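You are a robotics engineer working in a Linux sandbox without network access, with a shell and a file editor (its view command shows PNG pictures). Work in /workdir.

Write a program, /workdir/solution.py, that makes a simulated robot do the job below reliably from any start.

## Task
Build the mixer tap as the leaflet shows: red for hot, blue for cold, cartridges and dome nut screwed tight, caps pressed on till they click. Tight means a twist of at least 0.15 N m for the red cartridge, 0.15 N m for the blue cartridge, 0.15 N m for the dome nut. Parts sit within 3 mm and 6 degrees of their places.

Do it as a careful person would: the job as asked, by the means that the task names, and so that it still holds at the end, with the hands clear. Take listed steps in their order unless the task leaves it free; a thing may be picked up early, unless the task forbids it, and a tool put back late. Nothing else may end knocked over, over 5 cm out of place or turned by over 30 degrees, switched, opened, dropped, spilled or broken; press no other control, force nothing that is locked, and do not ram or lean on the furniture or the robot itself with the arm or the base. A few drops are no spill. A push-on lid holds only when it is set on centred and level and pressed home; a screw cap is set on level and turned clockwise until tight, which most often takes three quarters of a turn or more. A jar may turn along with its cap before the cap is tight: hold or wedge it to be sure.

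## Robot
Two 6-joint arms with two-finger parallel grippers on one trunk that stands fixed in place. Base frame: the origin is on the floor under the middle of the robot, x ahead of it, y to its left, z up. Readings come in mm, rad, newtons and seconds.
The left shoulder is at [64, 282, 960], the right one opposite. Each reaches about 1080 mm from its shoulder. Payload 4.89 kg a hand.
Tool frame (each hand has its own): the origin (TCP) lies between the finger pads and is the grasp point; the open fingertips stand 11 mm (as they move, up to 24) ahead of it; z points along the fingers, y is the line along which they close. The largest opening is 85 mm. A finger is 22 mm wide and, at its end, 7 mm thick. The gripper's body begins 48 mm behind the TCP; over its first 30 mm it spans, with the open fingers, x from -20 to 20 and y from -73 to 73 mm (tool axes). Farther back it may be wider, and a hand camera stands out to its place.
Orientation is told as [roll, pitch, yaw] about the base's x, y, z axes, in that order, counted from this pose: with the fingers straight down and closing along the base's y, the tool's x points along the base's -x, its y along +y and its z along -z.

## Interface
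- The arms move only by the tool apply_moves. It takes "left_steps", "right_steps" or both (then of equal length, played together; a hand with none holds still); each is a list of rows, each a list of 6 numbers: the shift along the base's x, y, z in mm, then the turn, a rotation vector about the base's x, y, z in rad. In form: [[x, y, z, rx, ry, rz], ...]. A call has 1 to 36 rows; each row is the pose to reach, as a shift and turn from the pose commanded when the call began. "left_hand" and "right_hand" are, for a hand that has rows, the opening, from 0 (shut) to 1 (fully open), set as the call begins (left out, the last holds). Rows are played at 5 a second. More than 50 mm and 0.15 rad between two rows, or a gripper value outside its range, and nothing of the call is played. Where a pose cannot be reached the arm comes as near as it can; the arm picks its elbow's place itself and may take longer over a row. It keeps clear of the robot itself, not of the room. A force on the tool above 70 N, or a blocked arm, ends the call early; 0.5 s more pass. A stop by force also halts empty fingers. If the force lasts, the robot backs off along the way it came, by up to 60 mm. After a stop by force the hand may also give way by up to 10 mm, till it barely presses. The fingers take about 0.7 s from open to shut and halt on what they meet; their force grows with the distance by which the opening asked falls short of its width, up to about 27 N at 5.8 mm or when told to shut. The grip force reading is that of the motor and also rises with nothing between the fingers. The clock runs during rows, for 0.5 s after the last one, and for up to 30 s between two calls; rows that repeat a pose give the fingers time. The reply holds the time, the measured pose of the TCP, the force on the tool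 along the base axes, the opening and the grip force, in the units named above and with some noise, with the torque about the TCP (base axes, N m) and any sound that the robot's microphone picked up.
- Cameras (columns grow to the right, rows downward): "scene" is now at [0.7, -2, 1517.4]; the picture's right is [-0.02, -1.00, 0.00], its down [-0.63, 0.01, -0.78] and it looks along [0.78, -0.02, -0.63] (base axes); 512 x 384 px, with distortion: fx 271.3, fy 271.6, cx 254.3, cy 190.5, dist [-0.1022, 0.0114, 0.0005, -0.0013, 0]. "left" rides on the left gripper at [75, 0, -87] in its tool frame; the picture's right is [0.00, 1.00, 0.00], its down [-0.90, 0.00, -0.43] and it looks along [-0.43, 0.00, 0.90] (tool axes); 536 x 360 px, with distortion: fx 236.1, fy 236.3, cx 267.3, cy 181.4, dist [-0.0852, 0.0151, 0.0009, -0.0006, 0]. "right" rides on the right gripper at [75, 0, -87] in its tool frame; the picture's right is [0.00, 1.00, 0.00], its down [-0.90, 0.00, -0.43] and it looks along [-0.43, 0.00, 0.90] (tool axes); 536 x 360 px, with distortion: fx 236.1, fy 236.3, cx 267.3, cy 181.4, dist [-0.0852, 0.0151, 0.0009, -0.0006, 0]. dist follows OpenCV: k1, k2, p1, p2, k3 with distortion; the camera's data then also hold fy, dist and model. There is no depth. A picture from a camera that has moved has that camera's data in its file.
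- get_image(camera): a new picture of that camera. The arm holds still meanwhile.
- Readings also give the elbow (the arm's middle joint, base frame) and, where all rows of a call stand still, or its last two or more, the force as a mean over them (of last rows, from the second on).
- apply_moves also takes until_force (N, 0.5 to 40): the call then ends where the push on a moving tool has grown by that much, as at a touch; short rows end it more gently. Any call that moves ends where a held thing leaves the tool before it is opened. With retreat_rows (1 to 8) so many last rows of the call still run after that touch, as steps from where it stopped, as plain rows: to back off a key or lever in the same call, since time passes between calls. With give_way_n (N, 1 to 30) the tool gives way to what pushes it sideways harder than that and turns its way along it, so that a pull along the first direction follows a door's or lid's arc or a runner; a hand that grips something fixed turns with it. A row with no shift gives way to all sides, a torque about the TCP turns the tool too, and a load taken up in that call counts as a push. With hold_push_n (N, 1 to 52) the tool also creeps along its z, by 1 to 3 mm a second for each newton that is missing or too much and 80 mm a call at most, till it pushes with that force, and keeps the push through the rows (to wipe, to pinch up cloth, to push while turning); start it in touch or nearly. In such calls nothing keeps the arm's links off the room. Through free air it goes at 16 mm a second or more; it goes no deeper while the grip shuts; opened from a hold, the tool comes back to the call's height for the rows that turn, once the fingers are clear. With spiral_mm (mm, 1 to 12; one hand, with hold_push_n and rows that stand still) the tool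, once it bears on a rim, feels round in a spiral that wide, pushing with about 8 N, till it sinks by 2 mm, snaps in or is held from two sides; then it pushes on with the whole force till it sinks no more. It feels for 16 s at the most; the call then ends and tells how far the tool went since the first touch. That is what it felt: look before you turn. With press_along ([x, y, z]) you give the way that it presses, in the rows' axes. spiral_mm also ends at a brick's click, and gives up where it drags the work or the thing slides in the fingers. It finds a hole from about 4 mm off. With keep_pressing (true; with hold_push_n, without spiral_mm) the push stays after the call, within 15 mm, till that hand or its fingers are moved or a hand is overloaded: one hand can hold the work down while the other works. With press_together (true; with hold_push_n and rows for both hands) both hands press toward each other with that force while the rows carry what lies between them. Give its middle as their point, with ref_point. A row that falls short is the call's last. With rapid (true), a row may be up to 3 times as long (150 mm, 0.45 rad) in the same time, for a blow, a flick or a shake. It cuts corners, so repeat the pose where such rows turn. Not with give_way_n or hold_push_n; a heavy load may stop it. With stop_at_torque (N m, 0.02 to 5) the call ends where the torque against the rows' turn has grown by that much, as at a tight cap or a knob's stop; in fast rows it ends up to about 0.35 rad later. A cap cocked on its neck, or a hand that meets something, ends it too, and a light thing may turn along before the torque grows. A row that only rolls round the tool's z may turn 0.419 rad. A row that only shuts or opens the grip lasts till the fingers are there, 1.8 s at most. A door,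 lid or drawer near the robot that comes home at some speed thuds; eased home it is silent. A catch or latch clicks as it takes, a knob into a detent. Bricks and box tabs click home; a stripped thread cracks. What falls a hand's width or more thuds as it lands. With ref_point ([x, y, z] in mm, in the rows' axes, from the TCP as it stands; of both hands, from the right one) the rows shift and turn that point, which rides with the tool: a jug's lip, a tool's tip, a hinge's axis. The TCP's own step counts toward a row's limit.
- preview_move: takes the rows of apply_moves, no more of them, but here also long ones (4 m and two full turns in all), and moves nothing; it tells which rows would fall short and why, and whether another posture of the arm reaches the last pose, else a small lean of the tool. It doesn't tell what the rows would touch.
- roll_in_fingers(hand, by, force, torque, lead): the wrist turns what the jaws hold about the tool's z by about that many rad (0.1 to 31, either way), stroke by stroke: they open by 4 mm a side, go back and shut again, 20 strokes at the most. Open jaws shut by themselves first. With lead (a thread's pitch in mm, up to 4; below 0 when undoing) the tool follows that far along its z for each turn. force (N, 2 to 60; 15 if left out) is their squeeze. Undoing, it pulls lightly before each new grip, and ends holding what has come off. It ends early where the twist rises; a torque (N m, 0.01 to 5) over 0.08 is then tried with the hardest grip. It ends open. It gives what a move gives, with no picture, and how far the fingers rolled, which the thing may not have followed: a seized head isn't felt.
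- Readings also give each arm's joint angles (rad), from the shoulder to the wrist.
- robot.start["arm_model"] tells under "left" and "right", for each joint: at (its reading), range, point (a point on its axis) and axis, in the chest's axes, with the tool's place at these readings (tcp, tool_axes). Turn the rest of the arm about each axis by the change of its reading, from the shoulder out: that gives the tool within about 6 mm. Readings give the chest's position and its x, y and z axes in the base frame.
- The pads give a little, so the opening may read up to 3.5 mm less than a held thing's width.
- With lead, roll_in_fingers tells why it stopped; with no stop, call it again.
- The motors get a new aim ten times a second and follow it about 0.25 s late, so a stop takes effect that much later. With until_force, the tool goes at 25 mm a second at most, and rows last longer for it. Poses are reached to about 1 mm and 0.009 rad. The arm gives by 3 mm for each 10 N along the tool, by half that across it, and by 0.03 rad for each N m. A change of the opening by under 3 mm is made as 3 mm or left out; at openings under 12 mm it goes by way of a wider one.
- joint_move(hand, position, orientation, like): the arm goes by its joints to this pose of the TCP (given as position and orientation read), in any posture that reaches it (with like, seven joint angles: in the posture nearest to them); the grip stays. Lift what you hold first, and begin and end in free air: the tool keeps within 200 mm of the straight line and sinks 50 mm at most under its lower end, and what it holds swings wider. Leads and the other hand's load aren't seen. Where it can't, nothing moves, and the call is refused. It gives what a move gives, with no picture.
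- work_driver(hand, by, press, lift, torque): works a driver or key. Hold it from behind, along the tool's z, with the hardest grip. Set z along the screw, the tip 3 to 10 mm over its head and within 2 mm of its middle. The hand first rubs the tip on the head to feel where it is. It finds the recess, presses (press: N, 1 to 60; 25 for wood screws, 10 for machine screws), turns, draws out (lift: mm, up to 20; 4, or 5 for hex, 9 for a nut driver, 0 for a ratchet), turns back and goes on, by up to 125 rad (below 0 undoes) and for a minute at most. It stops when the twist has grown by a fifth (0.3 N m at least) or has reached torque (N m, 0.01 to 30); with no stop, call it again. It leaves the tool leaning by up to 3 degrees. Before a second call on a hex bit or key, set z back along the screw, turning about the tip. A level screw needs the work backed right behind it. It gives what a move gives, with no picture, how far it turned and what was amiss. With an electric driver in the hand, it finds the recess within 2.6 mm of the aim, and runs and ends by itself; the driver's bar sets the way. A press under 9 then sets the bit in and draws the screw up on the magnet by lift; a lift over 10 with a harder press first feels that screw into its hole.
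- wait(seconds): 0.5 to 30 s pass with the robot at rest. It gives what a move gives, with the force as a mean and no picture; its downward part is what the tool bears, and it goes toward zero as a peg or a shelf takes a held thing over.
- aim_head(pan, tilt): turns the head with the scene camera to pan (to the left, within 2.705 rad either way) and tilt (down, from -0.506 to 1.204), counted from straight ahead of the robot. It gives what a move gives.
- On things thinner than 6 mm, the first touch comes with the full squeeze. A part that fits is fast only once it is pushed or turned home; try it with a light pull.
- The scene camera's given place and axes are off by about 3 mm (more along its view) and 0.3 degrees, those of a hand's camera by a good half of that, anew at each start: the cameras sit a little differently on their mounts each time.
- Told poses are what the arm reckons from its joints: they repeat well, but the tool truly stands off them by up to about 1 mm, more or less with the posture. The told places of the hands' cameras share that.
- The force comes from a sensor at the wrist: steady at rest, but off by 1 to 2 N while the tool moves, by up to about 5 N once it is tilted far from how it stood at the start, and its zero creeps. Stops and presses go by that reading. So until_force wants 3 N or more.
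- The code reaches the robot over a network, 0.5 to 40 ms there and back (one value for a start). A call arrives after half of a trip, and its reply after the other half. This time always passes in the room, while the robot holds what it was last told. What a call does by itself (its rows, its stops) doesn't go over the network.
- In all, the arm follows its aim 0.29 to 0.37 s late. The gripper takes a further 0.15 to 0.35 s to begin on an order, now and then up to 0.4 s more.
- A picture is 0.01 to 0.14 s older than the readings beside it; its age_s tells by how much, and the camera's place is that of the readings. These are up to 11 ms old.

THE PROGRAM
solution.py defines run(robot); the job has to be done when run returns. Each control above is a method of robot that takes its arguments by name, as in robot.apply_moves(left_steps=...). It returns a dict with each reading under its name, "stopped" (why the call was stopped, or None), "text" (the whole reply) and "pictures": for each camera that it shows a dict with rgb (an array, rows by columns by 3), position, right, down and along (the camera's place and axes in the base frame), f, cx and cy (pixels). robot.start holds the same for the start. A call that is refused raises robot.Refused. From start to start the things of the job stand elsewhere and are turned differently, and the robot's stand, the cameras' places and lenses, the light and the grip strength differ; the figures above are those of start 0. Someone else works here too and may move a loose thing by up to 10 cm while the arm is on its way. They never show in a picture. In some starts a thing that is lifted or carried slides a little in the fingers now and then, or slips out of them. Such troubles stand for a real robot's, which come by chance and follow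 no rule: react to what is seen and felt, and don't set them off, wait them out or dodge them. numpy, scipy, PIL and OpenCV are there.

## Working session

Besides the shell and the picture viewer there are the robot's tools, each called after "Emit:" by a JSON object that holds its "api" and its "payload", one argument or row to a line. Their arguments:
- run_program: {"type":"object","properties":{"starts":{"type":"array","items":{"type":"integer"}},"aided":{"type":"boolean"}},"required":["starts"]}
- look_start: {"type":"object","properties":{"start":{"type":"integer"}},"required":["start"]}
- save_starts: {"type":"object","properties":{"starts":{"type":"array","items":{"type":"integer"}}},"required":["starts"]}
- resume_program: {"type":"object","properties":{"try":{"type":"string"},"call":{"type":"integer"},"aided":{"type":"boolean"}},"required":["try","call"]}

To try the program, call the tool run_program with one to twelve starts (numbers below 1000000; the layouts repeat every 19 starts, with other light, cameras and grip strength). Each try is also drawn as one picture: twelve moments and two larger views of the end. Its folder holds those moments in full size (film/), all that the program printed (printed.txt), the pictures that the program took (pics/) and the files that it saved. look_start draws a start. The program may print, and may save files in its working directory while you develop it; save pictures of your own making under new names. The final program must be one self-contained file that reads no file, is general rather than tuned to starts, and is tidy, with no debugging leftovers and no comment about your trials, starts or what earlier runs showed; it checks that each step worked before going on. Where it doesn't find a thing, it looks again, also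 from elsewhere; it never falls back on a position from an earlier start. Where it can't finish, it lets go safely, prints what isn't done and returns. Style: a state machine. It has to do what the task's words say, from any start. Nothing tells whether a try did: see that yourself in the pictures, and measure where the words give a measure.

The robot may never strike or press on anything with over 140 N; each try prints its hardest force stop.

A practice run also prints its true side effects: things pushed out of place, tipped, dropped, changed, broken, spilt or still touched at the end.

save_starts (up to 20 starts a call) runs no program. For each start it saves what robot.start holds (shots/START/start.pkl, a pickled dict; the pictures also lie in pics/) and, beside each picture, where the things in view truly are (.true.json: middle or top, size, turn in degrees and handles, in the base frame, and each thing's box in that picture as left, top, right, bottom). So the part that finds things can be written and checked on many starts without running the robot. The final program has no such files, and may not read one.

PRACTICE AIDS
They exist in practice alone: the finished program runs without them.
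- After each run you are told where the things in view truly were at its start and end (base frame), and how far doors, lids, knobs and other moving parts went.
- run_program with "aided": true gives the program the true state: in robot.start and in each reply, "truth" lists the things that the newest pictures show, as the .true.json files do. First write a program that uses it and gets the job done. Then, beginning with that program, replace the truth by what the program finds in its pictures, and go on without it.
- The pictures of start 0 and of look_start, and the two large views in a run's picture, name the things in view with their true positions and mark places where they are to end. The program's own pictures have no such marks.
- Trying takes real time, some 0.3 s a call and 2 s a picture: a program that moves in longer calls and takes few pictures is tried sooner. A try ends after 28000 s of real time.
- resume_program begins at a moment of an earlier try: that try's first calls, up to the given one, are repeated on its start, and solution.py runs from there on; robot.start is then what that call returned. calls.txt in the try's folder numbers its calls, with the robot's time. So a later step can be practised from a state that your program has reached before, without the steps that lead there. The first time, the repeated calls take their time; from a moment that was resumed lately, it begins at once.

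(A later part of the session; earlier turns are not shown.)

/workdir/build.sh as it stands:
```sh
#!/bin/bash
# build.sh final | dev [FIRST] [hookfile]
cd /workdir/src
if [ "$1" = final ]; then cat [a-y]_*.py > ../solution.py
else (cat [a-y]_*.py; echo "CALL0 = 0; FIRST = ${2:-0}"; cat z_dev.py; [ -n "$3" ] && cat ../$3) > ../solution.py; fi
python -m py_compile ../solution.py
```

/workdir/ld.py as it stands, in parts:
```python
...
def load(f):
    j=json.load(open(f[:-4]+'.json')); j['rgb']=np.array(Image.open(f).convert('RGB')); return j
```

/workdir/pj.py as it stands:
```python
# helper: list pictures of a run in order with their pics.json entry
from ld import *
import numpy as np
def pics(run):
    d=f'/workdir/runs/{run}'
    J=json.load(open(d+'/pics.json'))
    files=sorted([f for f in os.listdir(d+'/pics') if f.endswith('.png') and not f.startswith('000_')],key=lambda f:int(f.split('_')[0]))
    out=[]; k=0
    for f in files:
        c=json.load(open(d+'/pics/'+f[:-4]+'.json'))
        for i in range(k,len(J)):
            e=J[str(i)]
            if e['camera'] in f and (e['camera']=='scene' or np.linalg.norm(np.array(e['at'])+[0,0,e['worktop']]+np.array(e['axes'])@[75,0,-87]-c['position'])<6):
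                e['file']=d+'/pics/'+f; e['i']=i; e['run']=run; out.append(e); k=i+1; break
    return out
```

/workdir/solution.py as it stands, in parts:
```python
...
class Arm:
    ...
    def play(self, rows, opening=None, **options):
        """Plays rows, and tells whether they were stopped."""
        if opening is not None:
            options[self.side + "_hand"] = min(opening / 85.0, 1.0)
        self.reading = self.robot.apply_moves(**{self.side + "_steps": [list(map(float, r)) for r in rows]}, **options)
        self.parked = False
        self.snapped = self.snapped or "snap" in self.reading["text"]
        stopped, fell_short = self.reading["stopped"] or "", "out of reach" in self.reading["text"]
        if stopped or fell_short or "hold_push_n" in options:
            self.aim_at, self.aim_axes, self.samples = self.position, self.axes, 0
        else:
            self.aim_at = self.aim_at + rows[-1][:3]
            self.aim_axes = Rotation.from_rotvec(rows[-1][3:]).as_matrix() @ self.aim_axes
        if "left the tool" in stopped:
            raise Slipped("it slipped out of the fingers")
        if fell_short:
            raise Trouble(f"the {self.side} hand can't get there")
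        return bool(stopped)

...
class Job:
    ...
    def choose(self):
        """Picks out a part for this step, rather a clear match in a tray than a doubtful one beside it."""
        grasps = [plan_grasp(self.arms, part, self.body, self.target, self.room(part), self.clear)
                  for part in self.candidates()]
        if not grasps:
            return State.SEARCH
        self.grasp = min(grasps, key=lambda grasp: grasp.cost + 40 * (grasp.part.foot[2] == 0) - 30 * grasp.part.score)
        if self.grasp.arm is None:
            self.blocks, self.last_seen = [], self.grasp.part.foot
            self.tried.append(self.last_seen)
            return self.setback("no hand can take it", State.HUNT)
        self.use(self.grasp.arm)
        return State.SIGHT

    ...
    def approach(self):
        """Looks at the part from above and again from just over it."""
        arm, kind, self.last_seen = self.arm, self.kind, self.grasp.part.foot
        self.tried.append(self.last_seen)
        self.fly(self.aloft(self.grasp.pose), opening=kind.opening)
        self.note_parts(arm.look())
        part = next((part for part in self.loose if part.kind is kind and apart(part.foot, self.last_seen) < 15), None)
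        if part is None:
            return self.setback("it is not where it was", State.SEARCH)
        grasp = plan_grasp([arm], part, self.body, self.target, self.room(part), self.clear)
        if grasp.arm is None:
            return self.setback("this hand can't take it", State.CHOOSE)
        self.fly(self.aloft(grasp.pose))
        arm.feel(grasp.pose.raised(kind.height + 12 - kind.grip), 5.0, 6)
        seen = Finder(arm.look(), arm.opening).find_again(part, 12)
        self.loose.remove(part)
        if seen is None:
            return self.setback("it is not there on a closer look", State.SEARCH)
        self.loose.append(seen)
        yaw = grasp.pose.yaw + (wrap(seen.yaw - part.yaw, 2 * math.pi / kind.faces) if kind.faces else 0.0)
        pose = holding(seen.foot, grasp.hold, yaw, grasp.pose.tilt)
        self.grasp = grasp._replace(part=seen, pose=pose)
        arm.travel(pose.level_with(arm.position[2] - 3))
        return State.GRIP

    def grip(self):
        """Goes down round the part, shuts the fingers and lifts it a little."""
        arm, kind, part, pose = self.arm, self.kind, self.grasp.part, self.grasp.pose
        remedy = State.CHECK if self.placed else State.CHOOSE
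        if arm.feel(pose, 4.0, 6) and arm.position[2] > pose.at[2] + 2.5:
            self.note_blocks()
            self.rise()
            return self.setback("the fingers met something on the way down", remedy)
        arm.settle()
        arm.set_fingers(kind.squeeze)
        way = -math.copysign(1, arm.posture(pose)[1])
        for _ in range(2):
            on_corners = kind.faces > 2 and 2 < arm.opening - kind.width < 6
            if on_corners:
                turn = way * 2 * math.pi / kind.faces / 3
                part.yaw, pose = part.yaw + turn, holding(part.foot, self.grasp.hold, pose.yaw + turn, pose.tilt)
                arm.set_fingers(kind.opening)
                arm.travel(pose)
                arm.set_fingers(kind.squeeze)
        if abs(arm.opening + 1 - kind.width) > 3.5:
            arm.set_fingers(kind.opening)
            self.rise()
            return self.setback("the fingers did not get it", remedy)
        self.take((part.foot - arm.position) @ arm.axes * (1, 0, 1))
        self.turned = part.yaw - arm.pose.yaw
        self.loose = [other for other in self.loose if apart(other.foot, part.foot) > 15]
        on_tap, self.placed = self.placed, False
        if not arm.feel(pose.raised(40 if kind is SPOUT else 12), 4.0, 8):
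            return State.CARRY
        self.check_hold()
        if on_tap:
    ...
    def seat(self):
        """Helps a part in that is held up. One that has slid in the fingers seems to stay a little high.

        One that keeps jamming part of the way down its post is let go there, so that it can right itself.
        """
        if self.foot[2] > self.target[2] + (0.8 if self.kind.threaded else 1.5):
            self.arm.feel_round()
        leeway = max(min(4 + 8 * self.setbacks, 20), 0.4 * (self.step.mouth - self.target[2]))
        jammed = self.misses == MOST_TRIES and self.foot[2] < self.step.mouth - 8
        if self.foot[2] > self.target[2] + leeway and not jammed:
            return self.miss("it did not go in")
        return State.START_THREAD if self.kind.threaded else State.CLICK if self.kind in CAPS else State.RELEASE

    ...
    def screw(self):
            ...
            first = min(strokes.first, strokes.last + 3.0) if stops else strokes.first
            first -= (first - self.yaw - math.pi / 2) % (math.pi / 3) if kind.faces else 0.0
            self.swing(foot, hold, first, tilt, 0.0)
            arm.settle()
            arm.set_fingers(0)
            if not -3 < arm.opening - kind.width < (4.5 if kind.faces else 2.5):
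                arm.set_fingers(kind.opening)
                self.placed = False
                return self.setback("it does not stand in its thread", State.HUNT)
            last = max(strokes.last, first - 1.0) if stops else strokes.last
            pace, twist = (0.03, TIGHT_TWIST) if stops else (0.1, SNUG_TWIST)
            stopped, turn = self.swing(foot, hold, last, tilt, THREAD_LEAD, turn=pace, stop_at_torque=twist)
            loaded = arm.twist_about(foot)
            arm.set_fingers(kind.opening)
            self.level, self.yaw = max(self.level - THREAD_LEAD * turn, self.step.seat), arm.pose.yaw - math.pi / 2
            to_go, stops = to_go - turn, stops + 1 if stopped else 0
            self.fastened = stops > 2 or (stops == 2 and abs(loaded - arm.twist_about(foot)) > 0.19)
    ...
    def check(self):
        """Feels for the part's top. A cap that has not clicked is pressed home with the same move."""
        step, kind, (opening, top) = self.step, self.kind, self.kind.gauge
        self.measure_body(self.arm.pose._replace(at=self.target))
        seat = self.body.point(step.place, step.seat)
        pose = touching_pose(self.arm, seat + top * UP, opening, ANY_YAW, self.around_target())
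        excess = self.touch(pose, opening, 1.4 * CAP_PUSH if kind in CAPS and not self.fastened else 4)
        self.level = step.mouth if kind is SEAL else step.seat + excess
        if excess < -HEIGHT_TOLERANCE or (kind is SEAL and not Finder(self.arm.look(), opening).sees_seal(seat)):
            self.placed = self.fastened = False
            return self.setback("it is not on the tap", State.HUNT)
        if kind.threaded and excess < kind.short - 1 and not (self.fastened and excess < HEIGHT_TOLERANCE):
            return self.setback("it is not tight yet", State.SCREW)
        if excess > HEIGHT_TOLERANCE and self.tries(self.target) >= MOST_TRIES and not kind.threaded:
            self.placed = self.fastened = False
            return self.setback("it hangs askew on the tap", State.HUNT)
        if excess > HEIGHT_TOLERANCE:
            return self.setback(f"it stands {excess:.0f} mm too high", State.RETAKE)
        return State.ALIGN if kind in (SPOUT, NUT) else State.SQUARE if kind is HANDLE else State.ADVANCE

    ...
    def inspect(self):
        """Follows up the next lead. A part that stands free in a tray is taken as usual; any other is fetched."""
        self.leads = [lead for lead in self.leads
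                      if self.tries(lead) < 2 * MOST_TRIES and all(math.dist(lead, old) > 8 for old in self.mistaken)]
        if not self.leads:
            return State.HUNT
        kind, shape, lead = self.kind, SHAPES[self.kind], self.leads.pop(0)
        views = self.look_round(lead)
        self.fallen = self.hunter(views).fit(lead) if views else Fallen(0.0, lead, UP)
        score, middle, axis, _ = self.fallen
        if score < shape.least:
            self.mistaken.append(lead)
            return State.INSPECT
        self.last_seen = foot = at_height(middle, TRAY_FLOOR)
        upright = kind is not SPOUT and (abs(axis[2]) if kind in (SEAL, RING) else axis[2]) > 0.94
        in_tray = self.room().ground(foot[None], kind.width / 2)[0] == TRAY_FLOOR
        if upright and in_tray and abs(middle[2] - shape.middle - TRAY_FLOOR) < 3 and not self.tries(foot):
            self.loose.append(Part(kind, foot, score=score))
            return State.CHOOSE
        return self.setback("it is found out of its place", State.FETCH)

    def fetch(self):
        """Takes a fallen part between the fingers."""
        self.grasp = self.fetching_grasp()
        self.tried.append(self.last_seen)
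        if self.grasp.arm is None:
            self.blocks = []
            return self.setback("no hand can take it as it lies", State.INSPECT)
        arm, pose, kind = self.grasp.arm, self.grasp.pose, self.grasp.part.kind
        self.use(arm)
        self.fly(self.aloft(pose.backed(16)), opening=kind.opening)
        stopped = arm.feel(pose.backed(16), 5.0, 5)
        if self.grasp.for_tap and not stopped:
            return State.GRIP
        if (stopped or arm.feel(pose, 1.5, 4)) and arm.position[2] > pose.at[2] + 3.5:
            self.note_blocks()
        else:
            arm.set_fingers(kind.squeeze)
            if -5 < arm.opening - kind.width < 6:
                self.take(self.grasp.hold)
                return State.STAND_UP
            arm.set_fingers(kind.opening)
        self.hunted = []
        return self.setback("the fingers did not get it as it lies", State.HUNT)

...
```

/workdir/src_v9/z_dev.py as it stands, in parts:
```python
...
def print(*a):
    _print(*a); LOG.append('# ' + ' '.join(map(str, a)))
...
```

Emit:
{"api": "run_program", "payload": {
  "starts": [145,0,2,13],
  "aided": true
}}

```text
start 145: the program ran to its end; ended at 3327 s after 1474 calls; force stops 0; side effects: none; picture: runs/050_start145/film.png
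truly, at the start (base frame, mm): mixer body middle [720.0, -66.0, 912.0], turned -93.0 degrees; rubber seal middle [675.0, -245.0, 868.0], turned 180.0 degrees; chrome cover middle [695.0, 270.0, 878.0], turned -180.0 degrees; tap handle middle [785.0, 270.0, 875.0], turned -180.0 degrees; glide ring middle [735.0, -250.0, 874.0], turned -180.0 degrees; rubber seal middle [675.0, -300.0, 868.0], turned 180.0 degrees; chrome cover middle [695.0, 110.0, 878.0], turned -180.0 degrees; tap handle middle [785.0, 110.0, 875.0], turned -180.0 degrees; glide ring middle [735.0, -320.0, 874.0], turned -180.0 degrees; swivel spout middle [795.0, -349.0, 899.0], turned 180.0 degrees; red cartridge middle [785.0, 190.0, 897.0], turned 180.0 degrees; red handle cap middle [675.0, -415.0, 870.0], turned -180.0 degrees; blue cartridge middle [695.0, 190.0, 897.0], turned 180.0 degrees; blue handle cap middle [675.0, -360.0, 870.0], turned 180.0 degrees; dome nut middle [735.0, -390.0, 875.0], turned -180.0 degrees; green tray middle [740.0, 190.0, 866.0], turned -90.0 degrees
truly, at the end (base frame, mm): mixer body middle [720.0, -66.0, 912.0], turned -93.0 degrees; chrome cover middle [750.0, -142.0, 924.0], turned 140.0 degrees; tap handle middle [755.0, 6.0, 949.0], turned 177.0 degrees; glide ring middle [755.0, -68.0, 909.0], turned -69.0 degrees; chrome cover middle [762.0, 10.0, 924.0], turned 179.0 degrees; tap handle middle [750.0, -143.0, 949.0], turned 133.0 degrees; glide ring middle [696.0, -84.0, 874.0], turned 54.0 degrees; swivel spout middle [688.0, -65.0, 944.0], turned -93.0 degrees; red cartridge middle [811.0, 50.0, 870.0], turned 179.0 degrees; red handle cap middle [765.0, 11.0, 966.0], turned -148.0 degrees; blue handle cap middle [750.0, -143.0, 967.0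], turned -155.0 degrees; dome nut middle [755.0, -68.0, 964.0], turned -140.0 degrees; kitchen scale tare button middle [664.0, 375.0, 879.0], slid to -0.0 (shut 0.0, open 2.0); kitchen scale middle [750.0, 430.0, 869.0], turned -90.0 degrees; teal tray middle [740.0, -330.0, 881.0], turned -90.0 degrees; potato middle [710.0, 640.0, 886.0], turned -180.0 degrees
truly, parts that move: kitchen scale tare button slides from 0 (shut) to 2 (open) mm: -0 at the start, -0 to -0 on the way, -0 at the end; top drawer slides from 0 (shut) to 515 (open) mm: -0 at the start, -0 to -0 on the way, -0 at the end

start 0: the program ran to its end; ended at 5585 s after 2419 calls; force stops 0; side effects: none; picture: runs/050_start0/film.png
truly, at the start (base frame, mm): mixer body middle [787.0, -81.0, 912.0], turned -3.0 degrees; rubber seal middle [724.0, -235.0, 868.0], turned 180.0 degrees; chrome cover middle [745.0, 270.0, 878.0], turned 180.0 degrees; tap handle middle [835.0, 270.0, 875.0], turned 180.0 degrees; glide ring middle [784.0, -240.0, 874.0], turned 180.0 degrees; rubber seal middle [723.0, -290.0, 868.0], turned 180.0 degrees; chrome cover middle [745.0, 110.0, 878.0], turned 180.0 degrees; tap handle middle [835.0, 110.0, 875.0], turned 180.0 degrees; glide ring middle [783.0, -310.0, 874.0], turned 180.0 degrees; swivel spout middle [843.0, -339.0, 899.0], turned 180.0 degrees; red cartridge middle [835.0, 190.0, 897.0], turned 180.0 degrees; red handle cap middle [723.0, -405.0, 870.0], turned 180.0 degrees; blue cartridge middle [745.0, 190.0, 897.0], turned 180.0 degrees; blue handle cap middle [723.0, -350.0, 870.0], turned 180.0 degrees; dome nut middle [783.0, -380.0, 875.0], turned 180.0 degrees; kitchen scale tare button middle [714.0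, 375.0, 879.0], slid to -0.0 (shut 0.0, open 2.0)
truly, at the end (base frame, mm): mixer body middle [787.0, -81.0, 912.0], turned -3.0 degrees; chrome cover middle [858.0, -48.0, 924.0], turned 160.0 degrees; tap handle middle [860.0, -50.0, 949.0], turned 176.0 degrees; glide ring middle [789.0, -46.0, 908.0], turned -147.0 degrees; chrome cover middle [719.0, -39.0, 924.0], turned 170.0 degrees; tap handle middle [712.0, -42.0, 949.0], turned 132.0 degrees; glide ring middle [789.0, -46.0, 913.0], turned -176.0 degrees; swivel spout middle [784.0, -113.0, 949.0], turned -4.0 degrees; red cartridge middle [761.0, -64.0, 902.0], turned -69.0 degrees; red handle cap middle [710.0, -47.0, 966.0], turned -150.0 degrees; dome nut middle [789.0, -46.0, 964.0], turned -143.0 degrees; kitchen scale tare button middle [714.0, 375.0, 879.0], slid to -0.0 (shut 0.0, open 2.0); kitchen scale middle [800.0, 430.0, 869.0], turned -90.0 degrees; teal tray middle [788.0, -320.0, 881.0], turned -90.0 degrees; potato middle [760.0, 640.0, 886.0], turned 180.0 degrees
truly, parts that move: kitchen scale tare button slides from 0 (shut) to 2 (open) mm: -0 at the start, -0 to -0 on the way, -0 at the end; top drawer slides from 0 (shut) to 515 (open) mm: -0 at the start, -0 to -0 on the way, -0 at the end; kettle switch turns from 0 (shut) to 14 (open) degrees: 0 at the start, 0 to 0 on the way, 0 at the end

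start 2: the program ran to its end; ended at 8408 s after 3146 calls; force stops 0; side effects: none; picture: runs/050_start2/film.png
truly, at the start (base frame, mm): mixer body middle [676.0, -74.0, 912.0], turned -175.0 degrees; rubber seal middle [616.0, -236.0, 868.0], turned 179.0 degrees; chrome cover middle [637.0, 281.0, 878.0], turned -180.0 degrees; tap handle middle [727.0, 282.0, 875.0], turned -180.0 degrees; glide ring middle [675.0, -243.0, 874.0], turned 179.0 degrees; rubber seal middle [614.0, -291.0, 868.0], turned 179.0 degrees; chrome cover middle [638.0, 121.0, 878.0], turned -180.0 degrees; tap handle middle [728.0, 122.0, 875.0], turned -180.0 degrees; glide ring middle [674.0, -313.0, 874.0], turned 179.0 degrees; swivel spout middle [733.0, -343.0, 899.0], turned 179.0 degrees; red cartridge middle [727.0, 202.0, 897.0], turned -180.0 degrees; red handle cap middle [611.0, -406.0, 870.0], turned 179.0 degrees; blue cartridge middle [637.0, 201.0, 897.0], turned -180.0 degrees; blue handle cap middle [613.0, -351.0, 870.0], turned 179.0 degrees; dome nut middle [672.0, -383.0, 875.0], turned 179.0 degrees; green tray middle [682.0, 201.0, 866.0], turned -90.0 degrees
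truly, at the end (base frame, mm): mixer body middle [674.0, -71.0, 912.0], turned -174.0 degrees; chrome cover middle [603.0, -113.0, 924.0], turned 151.0 degrees; tap handle middle [727.0, 286.0, 875.0], turned 171.0 degrees; glide ring middle [678.0, -106.0, 909.0], turned 173.0 degrees; chrome cover middle [759.0, -98.0, 928.0], turned 116.0 degrees; tap handle middle [603.0, -113.0, 949.0], turned 142.0 degrees; glide ring middle [677.0, -105.0, 950.0], turned -105.0 degrees; swivel spout middle [672.0, -39.0, 944.0], turned -175.0 degrees; red cartridge middle [759.0, -98.0, 943.0], turned 146.0 degrees; red handle cap middle [707.0, -106.0, 899.0], turned -151.0 degrees; blue cartridge middle [603.0, -113.0, 936.0], turned 179.0 degrees; blue handle cap middle [603.0, -113.0, 967.0], turned -146.0 degrees; dome nut middle [678.0, -105.0, 964.0], turned -139.0 degrees; kitchen scale middle [700.0, 430.0, 869.0], turned -90.0 degrees; teal tray middle [678.0, -323.0, 881.0], turned -91.0 degrees; potato middle [660.0, 640.0, 886.0], turned 180.0 degrees
truly, parts that move: kitchen scale tare button slides from 0 (shut) to 2 (open) mm: -0 at the start, -0 to -0 on the way, -0 at the end

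start 13: the program ran to its end; ended at 4381 s after 1887 calls; force stops 0; side effects: none; picture: runs/050_start13/film.png
truly, at the start (base frame, mm): mixer body middle [812.0, -28.0, 912.0], turned -93.0 degrees; rubber seal middle [725.0, -195.0, 868.0], turned 180.0 degrees; chrome cover middle [732.0, 306.0, 878.0], turned 180.0 degrees; tap handle middle [822.0, 306.0, 875.0], turned 180.0 degrees; glide ring middle [785.0, -200.0, 874.0], turned 180.0 degrees; rubber seal middle [725.0, -250.0, 868.0], turned 180.0 degrees; chrome cover middle [732.0, 146.0, 878.0], turned 180.0 degrees; tap handle middle [822.0, 146.0, 875.0], turned 180.0 degrees; glide ring middle [785.0, -270.0, 874.0], turned 180.0 degrees; swivel spout middle [845.0, -299.0, 899.0], turned 180.0 degrees; red cartridge middle [822.0, 226.0, 897.0], turned 180.0 degrees; red handle cap middle [725.0, -365.0, 870.0], turned 180.0 degrees; blue cartridge middle [732.0, 226.0, 897.0], turned 180.0 degrees; blue handle cap middle [725.0, -310.0, 870.0], turned 180.0 degrees; dome nut middle [785.0, -340.0, 875.0], turned 180.0 degrees; kitchen scale tare button middle [714.0, 425.0, 879.0], slid to -0.0 (shut 0.0, open 2.0)
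truly, at the end (base frame, mm): mixer body middle [811.0, -28.0, 912.0], turned -93.0 degrees; chrome cover middle [840.0, -103.0, 924.0], turned 130.0 degrees; tap handle middle [845.0, -109.0, 949.0], turned 90.0 degrees; glide ring middle [847.0, -30.0, 913.0], turned -136.0 degrees; chrome cover middle [849.0, 45.0, 924.0], turned 164.0 degrees; tap handle middle [851.0, 44.0, 949.0], turned 178.0 degrees; glide ring middle [847.0, -30.0, 908.0], turned -73.0 degrees; swivel spout middle [780.0, -26.0, 949.0], turned -93.0 degrees; red handle cap middle [851.0, 45.0, 967.0], turned -148.0 degrees; blue cartridge middle [887.0, -64.0, 886.0], turned 177.0 degrees; dome nut middle [846.0, -30.0, 964.0], turned -157.0 degrees; kitchen scale tare button middle [714.0, 425.0, 879.0], slid to -0.0 (shut 0.0, open 2.0); kitchen scale middle [800.0, 480.0, 869.0], turned -90.0 degrees
truly, parts that move: kitchen scale tare button slides from 0 (shut) to 2 (open) mm: -0 at the start, -0 to -0 on the way, -0 at the end; kettle switch turns from 0 (shut) to 14 (open) degrees: 0 at the start, 0 to 0 on the way, 0 at the end; top drawer slides from 0 (shut) to 515 (open) mm: -0 at the start, -0 to -0 on the way, -0 at the end
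```

```bash
cd /workdir; cp final_v3.py solution.py; for s in 145 0 2 13; do echo "== $s"; grep -E "^#" runs/050_start$s/log.txt | sed -E 's/^# +//; s/Step [0-9]+, [a-z ]+: //; s/it is found out of its place/found/; s/it did not go in/NOGO/; s/the fingers did not get it/nogrip/; s/it is not on the tap/nottap/; s/no hand can take it/nohand/; s/it slipped out of the fingers/slip/; s/it is not where it was/notwhere/; s/it is not there on a closer look/notclose/; s/it does not stand in its thread/nothread/; s/the fingers met something on the way down/met/; s/it stands ([0-9]+) mm too high/high\1/; s/ as it lies/L/' | awk '/^OFF/{printf "\n"} {printf "%s; ", $0}' | cut -c1-330; echo; done
```

```text
== 145

OFF rubber seal 4.0; 
OFF rubber seal -5.7; slip; DONE rubber seal 1 ([1.0, 1.0, 0.0], 0); 
OFF red cartridge 6.0; nothread; found; found; nothread; found; it can't be lifted; it can't be found; FAILED red cartridge; 
OFF blue cartridge -4.6; 
OFF chrome cover -5.1; 
OFF chrome cover -5.6; 
OFF tap handle 6.5; 
OFF tap handle -5.8; 
OFF red handle cap -4.5; 
OFF blue handle cap 5.2; high3; DONE blue handle cap 1 ([1.0, 0.0, -0.0], 0); 
OFF glide ring -6.1; 
OFF swivel spout 4.1; 
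OFF glide ring 3.5; nottap; found; nohandL; found; nohandL; found; nohandL; found; nohandL; it can't be found; FAILED glide ring; 
OFF dome nut -6.3; a handle had turned by 15 degrees; a handle had turned by -15 degrees; a handle had turned by -6 degrees; a handle had turned by 9 degrees; a handle had turned by 5 degrees; a handle had turned by -9 degrees; The tap is built.; 

== 0

OFF rubber seal -6.1; 
OFF rubber seal -5.9; 
OFF red cartridge -4.8; high9; nothread; it can't be found; FAILED red cartridge; 
OFF blue cartridge -4.9; nothread; found; nohandL; found; nohandL; found; nohandL; found; nohandL; it can't be found; FAILED blue cartridge; 
OFF chrome cover -5.4; 
OFF chrome cover 5.7; 
OFF tap handle 6.1; it stood 10 degrees askew; it stood -14 degrees askew; DONE tap handle 2 ([-4.0, 4.0, 0.0], 0); 
OFF tap handle 3.8; it stood -6 degrees askew; DONE tap handle 1 ([-3.0, 0.0, 0.0], 0); 
OFF red handle cap 5.7; notclose; 
OFF blue handle cap -5.3; DONE blue handle cap 1 ([6.0, 2.0, -2.0], 0); 
OFF glide ring -5.3; NOGO; NOGO; high45; nogrip; high42; nogrip; slip; it hangs askew on the tap; found; nohandL; found; nohandL; found; high5; high5; high5; high5; FAILED glide ring; 
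OFF swivel spout -4.4; NOGO; high6; high6; high5; high5; high5; high5; high5; high5; high5; high5; high5; high5; high5; high5; high5; high5; FAILED swivel spout; it can't be found; FAILED glide ring; 
OFF dome nut -5.1; the spout pointed 17 degrees off; DONE dome nut 1 ([1.0, -0.0, 1.0], 0); a handle had turned by 11 degrees; a handle had turned by -7 degrees; The tap is built.; 

== 2

OFF rubber seal 4.2; nottap; slip; high10; high4; DONE rubber seal 4 ([1.0, 1.0, 0.0], 0); it can't be found; FAILED rubber seal; 
OFF red cartridge -5.1; high6; high6; high6; high6; high6; high6; high6; high6; high6; high6; high7; high6; high6; high6; high6; high6; high7; FAILED red cartridge; 
OFF blue cartridge -5.8; 
OFF chrome cover -5.2; high5; high5; high4; high4; high5; high5; high5; high5; high5; high5; high5; high5; high5; high4; high4; high5; high5; FAILED chrome cover; 
OFF chrome cover 5.5; 
OFF tap handle 6.3; NOGO; NOGO; NOGO; NOGO; NOGO; NOGO; NOGO; NOGO; NOGO; NOGO; NOGO; NOGO; NOGO; NOGO; NOGO; NOGO; NOGO; FAILED tap handle; 
OFF tap handle -4.1; it stood -7 degrees askew; DONE tap handle 1 ([1.0, -2.0, 0.0], 0); 
OFF red handle cap 4.3; NOGO; DONE red handle cap 1 ([-46.0, -6.0, -68.0], 0); 
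OFF blue handle cap -4.9; 
OFF glide ring 4.8; NOGO; NOGO; DONE glide ring 2 ([0.0, 2.0, -0.0], 0); 
OFF swivel spout -3.6; 
OFF glide ring 4.6; 
OFF dome nut -5.3; a handle had turned by -6 degrees; The tap is built.; 

== 13

OFF rubber seal -6.1; 
OFF rubber seal -6.2; 
OFF red cartridge -6.3; nothread; found; nothread; found; nothread; found; DONE red cartridge 6 ([1.0, 0.0, 0.0], 0); 
OFF blue cartridge 5.6; nothread; it can't be found; FAILED blue cartridge; 
OFF chrome cover 4.3; 
OFF chrome cover 4.0; 
OFF tap handle -3.7; 
OFF tap handle -3.8; it stood -15 degrees askew; DONE tap handle 1 ([3.0, -4.0, 0.0], 0); 
OFF red handle cap -4.8; 
OFF blue handle cap 4.9; 
OFF glide ring -6.1; NOGO; NOGO; high44; NOGO; NOGO; high42; nogrip; high33; nogrip; it hangs askew on the tap; found; nohandL; found; nohandL; found; high5; high5; FAILED glide ring; found; 
OFF swivel spout 3.7; high6; high6; high6; high6; high5; high6; high6; high6; high6; high6; high6; high6; high6; high6; high5; high6; FAILED swivel spout; it can't be found; FAILED glide ring; 
OFF dome nut 4.4; The tap is built.; 
```

```bash
cd /workdir; export OMP_NUM_THREADS=1 OPENBLAS_NUM_THREADS=1; cat ds.py | head -40; cat > t_slide.py <<'EOF'
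import json, glob, numpy as np, collections
H = {'rubber seal': 4, 'red cartridge': 32.5, 'blue cartridge': 32.5, 'chrome cover': 14, 'tap handle': 11, 'red handle cap': 6.5, 'blue handle cap': 6.5, 'glide ring': 2.5, 'dome nut': 11}
rows = []
for f in sorted(glob.glob('runs/0[0-4]*/pics.json')):
    P = json.load(open(f)); prev = None
    for k, e in P.items():
        if e.get('state') == 'carry' and e.get('hold') and e.get('truth') and prev != 'carry':
            at, ax = np.array(e['at']), np.array(e['axes']); foot = at + ax @ e['hold'] + [0, 0, e['worktop']]
            c = [t for t in e['truth'] if t['name'] in H]
            t = min(c, key=lambda t: np.linalg.norm(np.array(t['centre']) - foot - [0, 0, H[t['name']]]), default=None)
            if t:
                d = np.array(t['centre']) - foot - [0, 0, H[t['name']]]
                x = ax[:, 0] * [1, 1, 0]; x /= np.linalg.norm(x)
                if np.linalg.norm(d) < 20: rows.append((f.split('/')[1], k, t['name'], d @ x, d[2], t.get('tilt')))
        prev = e.get('state')
print(len(rows))
big = [r for r in rows if abs(r[3]) > 2 or abs(r[4]) > 2.2]
print(len(big))
for r in big[-45:]: print(r[0], r[1], r[2], round(r[3], 1), round(r[4], 1), r[5])
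EOF
python3 t_slide.py
```

```text
# data set of pictures with truth
from pj import *
exec(src('abcd'))
KINDS = {k.name: k for k in (SEAL, RED_CARTRIDGE, BLUE_CARTRIDGE, COVER, HANDLE, RED_CAP, BLUE_CAP, RING, SPOUT, NUT)}
def truth_parts(truth,KINDS=KINDS):
    out = []
    for t in truth or []:
        if t['name'] in KINDS:
            k = KINDS[t['name']]; y = math.radians(t.get('yaw', 0)); p = at_height(t['centre'], t['foot_top_z'][0] - 860)
            if k.name=='swivel spout': y -= math.pi / 2; p -= 66 * heading(y); p[2] += 1
            if abs(p[2] - k.rest) < 2: p[2] = k.rest
            q=Part(k, p, y); q.tilt=t.get('tilt',0); out.append(q)
    return out
def entries(runs):
    out=[]
    for r in runs:
        P=[e for e in pics(r) if e['camera']!='scene']
        cal={}
        for e in P:
            if e['state']!='survey' or any(e['mount']): cal[e['camera']]=(e['mount'],e['worktop'])
        for e in P:
            if e['camera'] in cal: e['mount'],e['worktop2']=cal[e['camera']]; out.append(e)
    return out
def view_of(e,V=View): return V(load(e["file"]),e["worktop2"],np.array(e["mount"]),np.array(e.get("gains",[1,1,1])))
RUNS=sorted(r for r in os.listdir('/workdir/runs') if r[:3]>='013' and os.path.exists(f'/workdir/runs/{r}/pics.json'))
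def crop(v,p,half,s):
    u=v.project(p); M=np.array([[-s,0,half+s*u[0]],[0,-s,half+s*u[1]]],float)
    im=cv2.warpAffine(v.rgb,M,(2*half,2*half),flags=cv2.INTER_CUBIC).clip(0,255)
    return (255*(im/255.)**0.7).astype(np.uint8).copy(),M
893
49
016_start24 46 tap handle 0.7 -8.8 3
016_start29 34 chrome cover 2.2 -1.4 0
022_start21 28 red cartridge -0.6 -3.3 0
022_start21 39 chrome cover 1.6 -12.4 0
022_start22 79 glide ring -2.2 0.4 0
022_start25 39 chrome cover 2.1 -0.1 0
022_start29 69 glide ring -0.5 2.5 0
022_start32 42 blue cartridge -1.5 -4.7 1
024_start31 420 glide ring 2.1 0.7 1
024_start39 385 dome nut 2.5 5.3 91
024_start40 40 blue cartridge 0.3 -3.3 0
024_start40 451 dome nut 3.9 4.5 90
024_start42 57 rubber seal 1.8 2.6 9
024_start42 265 dome nut 10.9 4.4 90
024_start43 23 rubber seal -2.0 -0.6 0
037_start13 45 chrome cover -2.1 -0.1 0
037_start2 157 glide ring -2.3 -0.3 0
037_start5 28 red cartridge -0.6 -3.5 0
037_start5 99 glide ring -3.1 2.1 19
037_start7 38 chrome cover 2.1 -0.8 0
037_start7 48 tap handle 2.0 -6.1 0
037_start7 101 dome nut 2.1 -0.1 0
037_start8 118 glide ring -0.3 2.2 2
038_start1 33 blue cartridge 1.4 -11.8 3
038_start13 16 rubber seal -2.2 0.4 0
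038_start13 102 dome nut 2.2 -0.3 0
038_start14 92 glide ring -2.2 0.4 0
038_start2 106 glide ring -2.2 -0.1 0
038_start28 90 glide ring -2.0 -4.3 25
038_start3 48 tap handle -1.9 -5.7 2
038_start3 93 glide ring -2.0 -3.1 27
038_start5 66 blue handle cap -0.3 2.3 2
038_start7 16 rubber seal -2.4 0.1 0
038_start7 22 rubber seal -2.2 -0.5 0
038_start7 28 red cartridge -2.3 0.0 0
038_start7 38 chrome cover 2.2 -0.0 0
038_start7 73 red handle cap -2.0 0.1 1
038_start7 78 blue handle cap -2.3 0.3 1
038_start7 104 glide ring -2.1 -0.3 0
040_start1 51 tap handle 1.0 -4.5 0
040_start13 120 dome nut 2.2 0.0 0
040_start14 91 dome nut 2.5 0.1 0
040_start2 34 blue cartridge -0.8 -5.7 0
040_start3 55 chrome cover -0.4 -4.2 0
040_start4 66 red handle cap -1.0 3.7 1
```

```bash
cd /workdir; sed -n 1,243p src/e_parts.py
```

```text
# ---------------------------------------------------------------- finding parts


ROUND, FAR_HALF, FAR, NEAR = (0.0, math.pi), (0.0, math.pi / 2), (0.0, 1.4), (math.pi, 1.4)
ZOOM = 3
SIGHT = 230.0

# An edge that a part shows: a level circle or polygon, or only its arc on the far or the near side. From the ends of
# a far arc the edge may run down the part's flanks.
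Rim = namedtuple("Rim", "radius height arc sides flanks", defaults=(ROUND, 0, 0))
# How a part looks: its edges, circles on it with a test of their colour, and the least edge score of a match.
Looks = namedtuple("Looks", "rims paints least")


def lift(rgb, ground):
    return np.log((rgb.sum(-1) + 20) / (ground.sum(-1) + 20))


def is_red(rgb, ground):
    return redness(rgb) > 0.16


def is_blue(rgb, ground):
    return blueness(rgb) > 0.08


def is_grey(rgb, ground, tint=0.11):
    return (np.ptp(rgb, axis=-1) < tint * (rgb.sum(-1) + 20)) & (greenness(rgb) < 0.055)


def is_greyish(rgb, ground):
    return is_grey(rgb, ground, 0.18)


def is_mirror(rgb, ground):
    return is_grey(rgb, ground) & (lift(rgb, ground) > 0.0) & (np.ptp(lift(rgb, ground), axis=-1)[:, None] > 0.3)


def is_shaded(rgb, ground):
    return lift(rgb, ground) < 0.1


def is_black(rgb, ground):
    return is_grey(rgb, ground) & (lift(rgb, ground) < -0.2)


def is_white(rgb, ground):
    return is_grey(rgb, ground) & (lift(rgb, ground) > 0.3)


def is_cream(rgb, ground):
    return (np.abs(blueness(rgb) + 0.062) < 0.032) & (np.abs(redness(rgb) - 0.015) < 0.025) & (lift(rgb, ground) > 0.15)


CARTRIDGE_RIMS = (Rim(4.0, 64.0, FAR_HALF, flanks=30), Rim(10.7, 27.5, FAR_HALF, flanks=7), Rim(10.5, 19.0, NEAR),
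                  Rim(13.0, 10.5, NEAR, 6))
HANDLE_RIMS = (Rim(4.7, 22.2), Rim(20.3, 20.7, FAR, 8), Rim(22.4, 10.7, NEAR, 8))
CAP_RIMS = (Rim(9.7, 10.8), Rim(9.3, 0.0, NEAR))

# Where two kinds match at one place, the earlier one is taken.
LOOKS = {
    RED_CARTRIDGE: Looks(CARTRIDGE_RIMS, {Rim(8, 28): is_red}, 0.25),
    BLUE_CARTRIDGE: Looks(CARTRIDGE_RIMS, {Rim(8, 28): is_blue}, 0.25),
    HANDLE: Looks(HANDLE_RIMS, {Rim(12, 21): is_cream}, 0.42),
    RING: Looks((Rim(17.9, 4.7, FAR), Rim(17.6, -0.3, NEAR), Rim(10.6, 5.0)), {Rim(14, 5): is_white}, 0.42),
    COVER: Looks((Rim(5.2, 28.0), Rim(19.8, 26.5)), {Rim(12, 27): is_grey}, 0.42),
    SPOUT: Looks((Rim(17.6, 36.0), Rim(11.8, 36.0)), {Rim(14.5, 36): is_greyish}, 0.24),
    RED_CAP: Looks(CAP_RIMS, {Rim(5, 12): is_red}, 0.32),
    BLUE_CAP: Looks(CAP_RIMS, {Rim(5, 12): is_blue}, 0.32),
    SEAL: Looks((Rim(4.3, 8.3), Rim(9.3, 7.3, FAR), Rim(9.5, 1.7, NEAR)), {Rim(7, 8): is_black}, 0.36),
    NUT: Looks((Rim(12.8, 17.7, FAR), Rim(14.3, 14.8)), {Rim(7, 20): is_mirror, Rim(16, 6, NEAR): is_shaded}, 0.24),
}
# From above a cap looks much like the collar of a cartridge.
LOOKALIKES = {RED_CARTRIDGE: RED_CAP, BLUE_CARTRIDGE: BLUE_CAP}


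def face_height(kind):
    return next(iter(LOOKS[kind].paints)).height


def rim_points(rim, feet, yaws, eye, count):
    """Points along a rim for each of some feet and yaws."""
    middle, half = rim.arc
    away = np.arctan2(feet[:, 1] - eye[1], feet[:, 0] - eye[0])[:, None]
    shares = np.linspace(-1, 1, int(count * half / math.pi), endpoint=rim.arc != ROUND) * (2 if rim.flanks else 1)
    angles, heights = away + middle + half * shares.clip(-1, 1), rim.height - rim.flanks * (abs(shares) - 1).clip(0)
    radii = rim.radius / (np.cos(wrap(angles - np.reshape(yaws, (-1, 1)), 2 * math.pi / rim.sides)) if rim.sides else 1)
    return feet[:, None] + np.stack([radii * np.cos(angles), radii * np.sin(angles), 0 * angles + heights], -1)


def tube_lines(courses, eye):
    """The two outlines of the spout's arm for each of some courses that it may take."""
    across = TUBE_RADIUS * unit(np.cross(courses - eye, np.gradient(courses, axis=1)))
    return [courses + across, courses - across]


class Finder:
    """Matches the parts' edges and paints against a hand camera's picture, leaving out the hand and some columns."""

    def __init__(self, view, opening, columns=()):
        self.view = view
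        self.bright = 1.9 * np.percentile(view.rgb.sum(-1), 35)
        tone = np.log(cv2.resize(view.rgb, None, fx=ZOOM, fy=ZOOM, interpolation=cv2.INTER_CUBIC).clip(0) + 15)
        tone = cv2.GaussianBlur(tone, (0, 0), 0.75 * ZOOM)
        dx, dy = (cv2.Sobel(tone, -1, *order, scale=ZOOM / 8) for order in ((1, 0), (0, 1)))
        free = np.ones(tone.shape[:2], np.float32)
        hidden = [lens_pixels(view.picture, (piece - CAMERA_AT) @ CAMERA_AXES) for piece in hand_pieces(opening)]
        hidden += [view.project(np.array([(x, y, z) + radius * heading(a) for a in np.arange(0, 6.2, 0.4)
                                          for z in (TRAY_FLOOR, top)])) for x, y, radius, top in columns]
        for corners in hidden:
            cv2.fillConvexPoly(free, cv2.convexHull(np.int32(corners * ZOOM + 1)), 0)
        free[[0, -1]], free[:, [0, -1]] = 0, 0
        self.slopes = np.dstack([(dx * dx).mean(-1), (dx * dy).mean(-1), (dy * dy).mean(-1), free]) * free[..., None]

    def at(self, pixels):
        column, row = np.moveaxis((pixels * ZOOM + ZOOM / 2).astype(int), -1, 0)
        return self.slopes[row.clip(0, self.slopes.shape[0] - 1), column.clip(0, self.slopes.shape[1] - 1)]

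    def shows(self, points):
        return self.at(self.view.project(points))[..., 3] > 0

    def agreement(self, pixels, tangents, faint=0.1):
        """How well the picture's edges follow the tangents at rows of pixels: near 0 for chance, and 1 at best."""
        xx, xy, yy, free = np.moveaxis(self.at(pixels), -1, 0)
        tx, ty = np.moveaxis(tangents, -1, 0)
        along = np.abs(xx * tx * tx + 2 * xy * tx * ty + yy * ty * ty) / (tx * tx + ty * ty + 1e-9)
        along, across = np.sqrt(along), np.sqrt(np.abs(xx + yy - along))
        return ((across - along) / (across + along + faint)).mean(-1) / np.maximum(free.mean(-1), 0.6)

    def edge_score(self, lines):
        scores = [self.agreement(pixels, np.gradient(pixels, axis=-2)) for pixels in map(self.view.project, lines)]
        return 0.7 * np.mean(scores, axis=0) + 0.3 * np.min(scores, axis=0)

    def score(self, kind, feet, yaws=None, count=48):
        """The edge score of a part at each of some feet; without yaws its polygons count as circles."""
        rims = [rim._replace(radius=rim.radius * 1.04, sides=0) if rim.sides and yaws is None else rim
                for rim in LOOKS[kind].rims]
        return self.edge_score([rim_points(rim, feet, yaws, self.view.eye, count) for rim in rims])

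    def colours(self, rim, feet):
        pixels = self.view.project(rim_points(rim, feet, 0.0, self.view.eye, round(12 * math.pi / rim.arc[1])))
        column, row = np.moveaxis((pixels + 0.5).astype(int), -1, 0)
        height, width, _ = self.view.rgb.shape
        return self.view.rgb[row.clip(0, height - 1), column.clip(0, width - 1)].astype(float)

    def ground(self, kind, feet):
        return self.colours(Rim(kind.width / 2 + 9, 0), feet)

    def painted(self, kind, feet, share):
        """Whether a part at each of some feet would have its colours, and no white appliance under it."""
        ground = np.median(self.ground(kind, feet), axis=1, keepdims=True)
        shares = [test(self.colours(rim, feet), ground).mean(-1) for rim, test in LOOKS[kind].paints.items()]
        return (np.min(shares, axis=0) > share) & ~(is_grey(ground, None) & (ground.sum(-1) > self.bright))[:, 0]

    def best_yaw(self, kind, foot):
        """The yaw that fits a part at foot best, and its score."""
        if kind is SPOUT:
            yaws = np.radians(np.arange(0, 360, 0.5))
            ways = np.array([heading(yaw) for yaw in yaws])[:, None] + TUBE_SLOPE * UP
            scores = self.edge_score(tube_lines(foot + UP + np.linspace(35, 110, 16)[:, None] * ways, self.view.eye))
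        else:
            yaws = np.radians(np.arange(0, 360 / kind.faces))
            scores = self.score(kind, np.tile(foot, (len(yaws), 1)), yaws, 96)
        return yaws[np.argmax(scores)], scores.max()

    def refine(self, kind, foot, reach):
        """The best match for a part within reach of foot."""
        yaw = None
        for half, step in ((reach, 1.0), (1.2, 0.2)):
            feet = level_grid(foot, half, step).reshape(-1, 3)
            scores = self.score(kind, feet, yaw)
            foot = feet[np.argmax(scores)]
            yaw = self.best_yaw(kind, foot)[0] if kind.faces else 0.0
        return Part(kind, foot, yaw, scores.max())

    def matches(self, kind, centre, half, least, share=0.6):
        """The matches for a kind of part around centre, best first."""
        grid = level_grid(centre, half, 2.0)
        feet, scores = grid.reshape(-1, 3), np.zeros(grid.shape[:2])
        tried = np.flatnonzero(self.shows(feet + face_height(kind) * UP))
        tried = tried[self.painted(kind, feet[tried], share)]
        scores.flat[tried] = self.score(kind, feet[tried], count=24)
        found = [self.refine(kind, grid[index], 2.0) for index in peaks(scores, 7, 0.5 * least, 12)]
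        found = [part for part in found if part.score > least and self.painted(kind, part.foot[None], share)[0]]
        return sorted(found, key=lambda part: -part.score)

    def grounded(self, part, body):
        """The match, moved along the line of sight to the height of what it stands on."""
        kind, feet = part.kind, part.foot[None]
        if body.plate.inset(part.foot) > 0:
            height = PLATE_TOP
        elif np.mean(greenness(self.ground(kind, feet)) > 0.03) > 0.3:
            on_stand = kind is RING and np.median(greenness(self.colours(Rim(4, 5), feet))) < 0.03
            height = kind.rest if on_stand else TRAY_FLOOR
        else:
            height = 0.0
        if height == part.foot[2]:
            return part
        sight = part.foot + face_height(kind) * UP - self.view.eye
        return self.refine(kind, part.foot + sight * (height - part.foot[2]) / sight[2], 2.0)

    def parts(self, body):
        """All loose parts in sight."""
        found = []
        for kind, looks in LOOKS.items():
            for part in self.matches(kind, at_height(self.view.eye, kind.rest), SIGHT, looks.least):
                part = self.grounded(part, body)
                taken = body.columns() + [column for other in found for column in other.columns()]
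                painted_on = kind in CAPS and min(apart(part.foot, dot) for dot in body.dots()) < 8
                armless = kind is SPOUT and self.best_yaw(kind, part.foot)[1] < looks.least
                occupied = any(apart(part.foot, column) < column[2] + kind.width / 4 for column in taken)
                outdone = kind in LOOKALIKES and self.matches(LOOKALIKES[kind], part.foot, 14, part.score + 0.12)
                part.score -= 0.0 if self.would_show(part) else 0.1
                if part.score > looks.least and not (painted_on or armless or occupied or outdone):
                    found.append(part)
        return found

    def would_show(self, part):
        """Whether a part's place lies in plain sight."""
        outline = [part.foot + 0.8 * part.kind.width * heading(a) + height * UP
                   for a in np.arange(0, 6.2, 0.5) for height in (0, face_height(part.kind))]
        return apart(part.foot, self.view.eye) < 0.7 * SIGHT and self.shows(np.array(outline)).all()

    def find_again(self, part, reach):
        """The match for a known part near its place, or None."""
        kind, least = part.kind, 0.7 * LOOKS[part.kind].least
        for seen in self.matches(kind, part.foot, reach, least, 0.3):
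            if kind is SPOUT and self.best_yaw(kind, seen.foot)[1] < LOOKS[kind].least:
                seen.yaw = part.yaw
            return seen
        return None

    def handle_yaw(self, foot):
        """The yaw of a handle that is seen from straight above, by its outline."""
        feet, outline = level_grid(foot, 2.0, 0.4).reshape(-1, 3), HANDLE_RIMS[-1]._replace(arc=ROUND)
        return max(np.radians(np.arange(0, 360 / HANDLE.faces, 0.5)),
                   key=lambda yaw: self.edge_score([rim_points(outline, feet, yaw, self.view.eye, 128)]).max())

    def sees_seal(self, foot):
        """Whether a valve's bore shows rubber rather than brass."""
        return np.median(blueness(self.colours(Rim(7, 8, FAR), foot[None]))) > -0.17
```

```bash
cd /workdir && ls && diff <(cat final_v3.py) solution.py && echo same && ./build.sh final && diff final_v3.py solution.py; cp final_v3.py solution.py; wc final_v3.py
```

```text
__pycache__
all.pkl
ba.py
ba2.py
build.sh
cart.pkl
chk.py
core.py
cstat.py
dr.py
ds.py
exp_head.py
final_v1.py
final_v2.py
final_v3.py
fits.pkl
fits_far.pkl
fits_near.pkl
geo.py
h.py
hk.py
hook_drop.py
hook_err.py
hook_off.py
hook_real.py
hook_rec.py
hook_rev.py
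hook_sd.py
hook_spout.py
hook_tmp.py
hook_twist.py
ld.py
lg.py
lib0.py
lk.py
mkres.py
mos.py
nutset.pkl
pics
pj.py
plan19.py
plan_any.py
reach.py
rect.py
rims.py
rl.py
rs.py
runs
shots
slides.py
solution.py
sp9.pkl
src
src_v1
src_v2
src_v3
src_v4
src_v5
src_v6
src_v7
src_v8
src_v9
start0
sub.py
sum.py
t_all.py
t_b13.py
t_b13b.py
t_bore.py
t_c1.py
t_cart.py
t_cart2.py
t_cart3.py
t_cc.py
t_close.py
t_coarse.py
t_drops.py
t_fine.py
t_fit.py
t_h.py
t_h1.py
t_h2.py
t_h3.py
t_hand.py
t_look.py
t_mask.py
t_n2.py
t_nut.py
t_nutview.py
t_p1.py
t_parts.py
t_right.py
t_s1.py
t_sites.py
t_slide.py
t_sp0.py
t_sp1.py
t_sp10.py
t_sp11.py
t_sp12.py
t_sp2.py
t_sp3.py
t_sp4.py
t_sp5.py
t_sp6.py
t_sp7.py
t_sp8.py
t_sp9.py
t_sq.py
t_tune.py
t_v.py
t_v2.py
tr8.py
v1.py
same
1510a1511
>         self.misses = 0         # how often this grip has failed to bring it home
1530a1532,1537
>     def miss(self, reason):
>         """Has a part that missed its place brought again, or put back if the same grip keeps missing."""
>         self.misses += 1
>         self.rise()
>         return self.setback(reason, State.CARRY if self.misses <= MOST_TRIES else State.RECOVER)
> 
1653c1660
<         self.hold, self.tried, self.hunted, self.mistaken = hold, [], [], []
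---
>         self.hold, self.misses, self.tried, self.hunted, self.mistaken = hold, 0, [], [], []
1944c1951
<             return self.setback("it met nothing at its place", State.CARRY)
---
>             return self.miss("it met nothing at its place")
1949c1956,1959
<         """Helps a part in that is held up. One that has slid in the fingers seems to stay a little high."""
---
>         """Helps a part in that is held up. One that has slid in the fingers seems to stay a little high.
> 
>         One that keeps jamming part of the way down its post is let go there, so that it can right itself.
>         """
1953,1954c1963,1965
<         if self.foot[2] > self.target[2] + leeway:
<             return self.setback("it did not go in", State.CARRY)
---
>         jammed = self.misses == MOST_TRIES and self.foot[2] < self.step.mouth - 8
>         if self.foot[2] > self.target[2] + leeway and not jammed:
>             return self.miss("it did not go in")
  2201  13168 108650 final_v3.py
```

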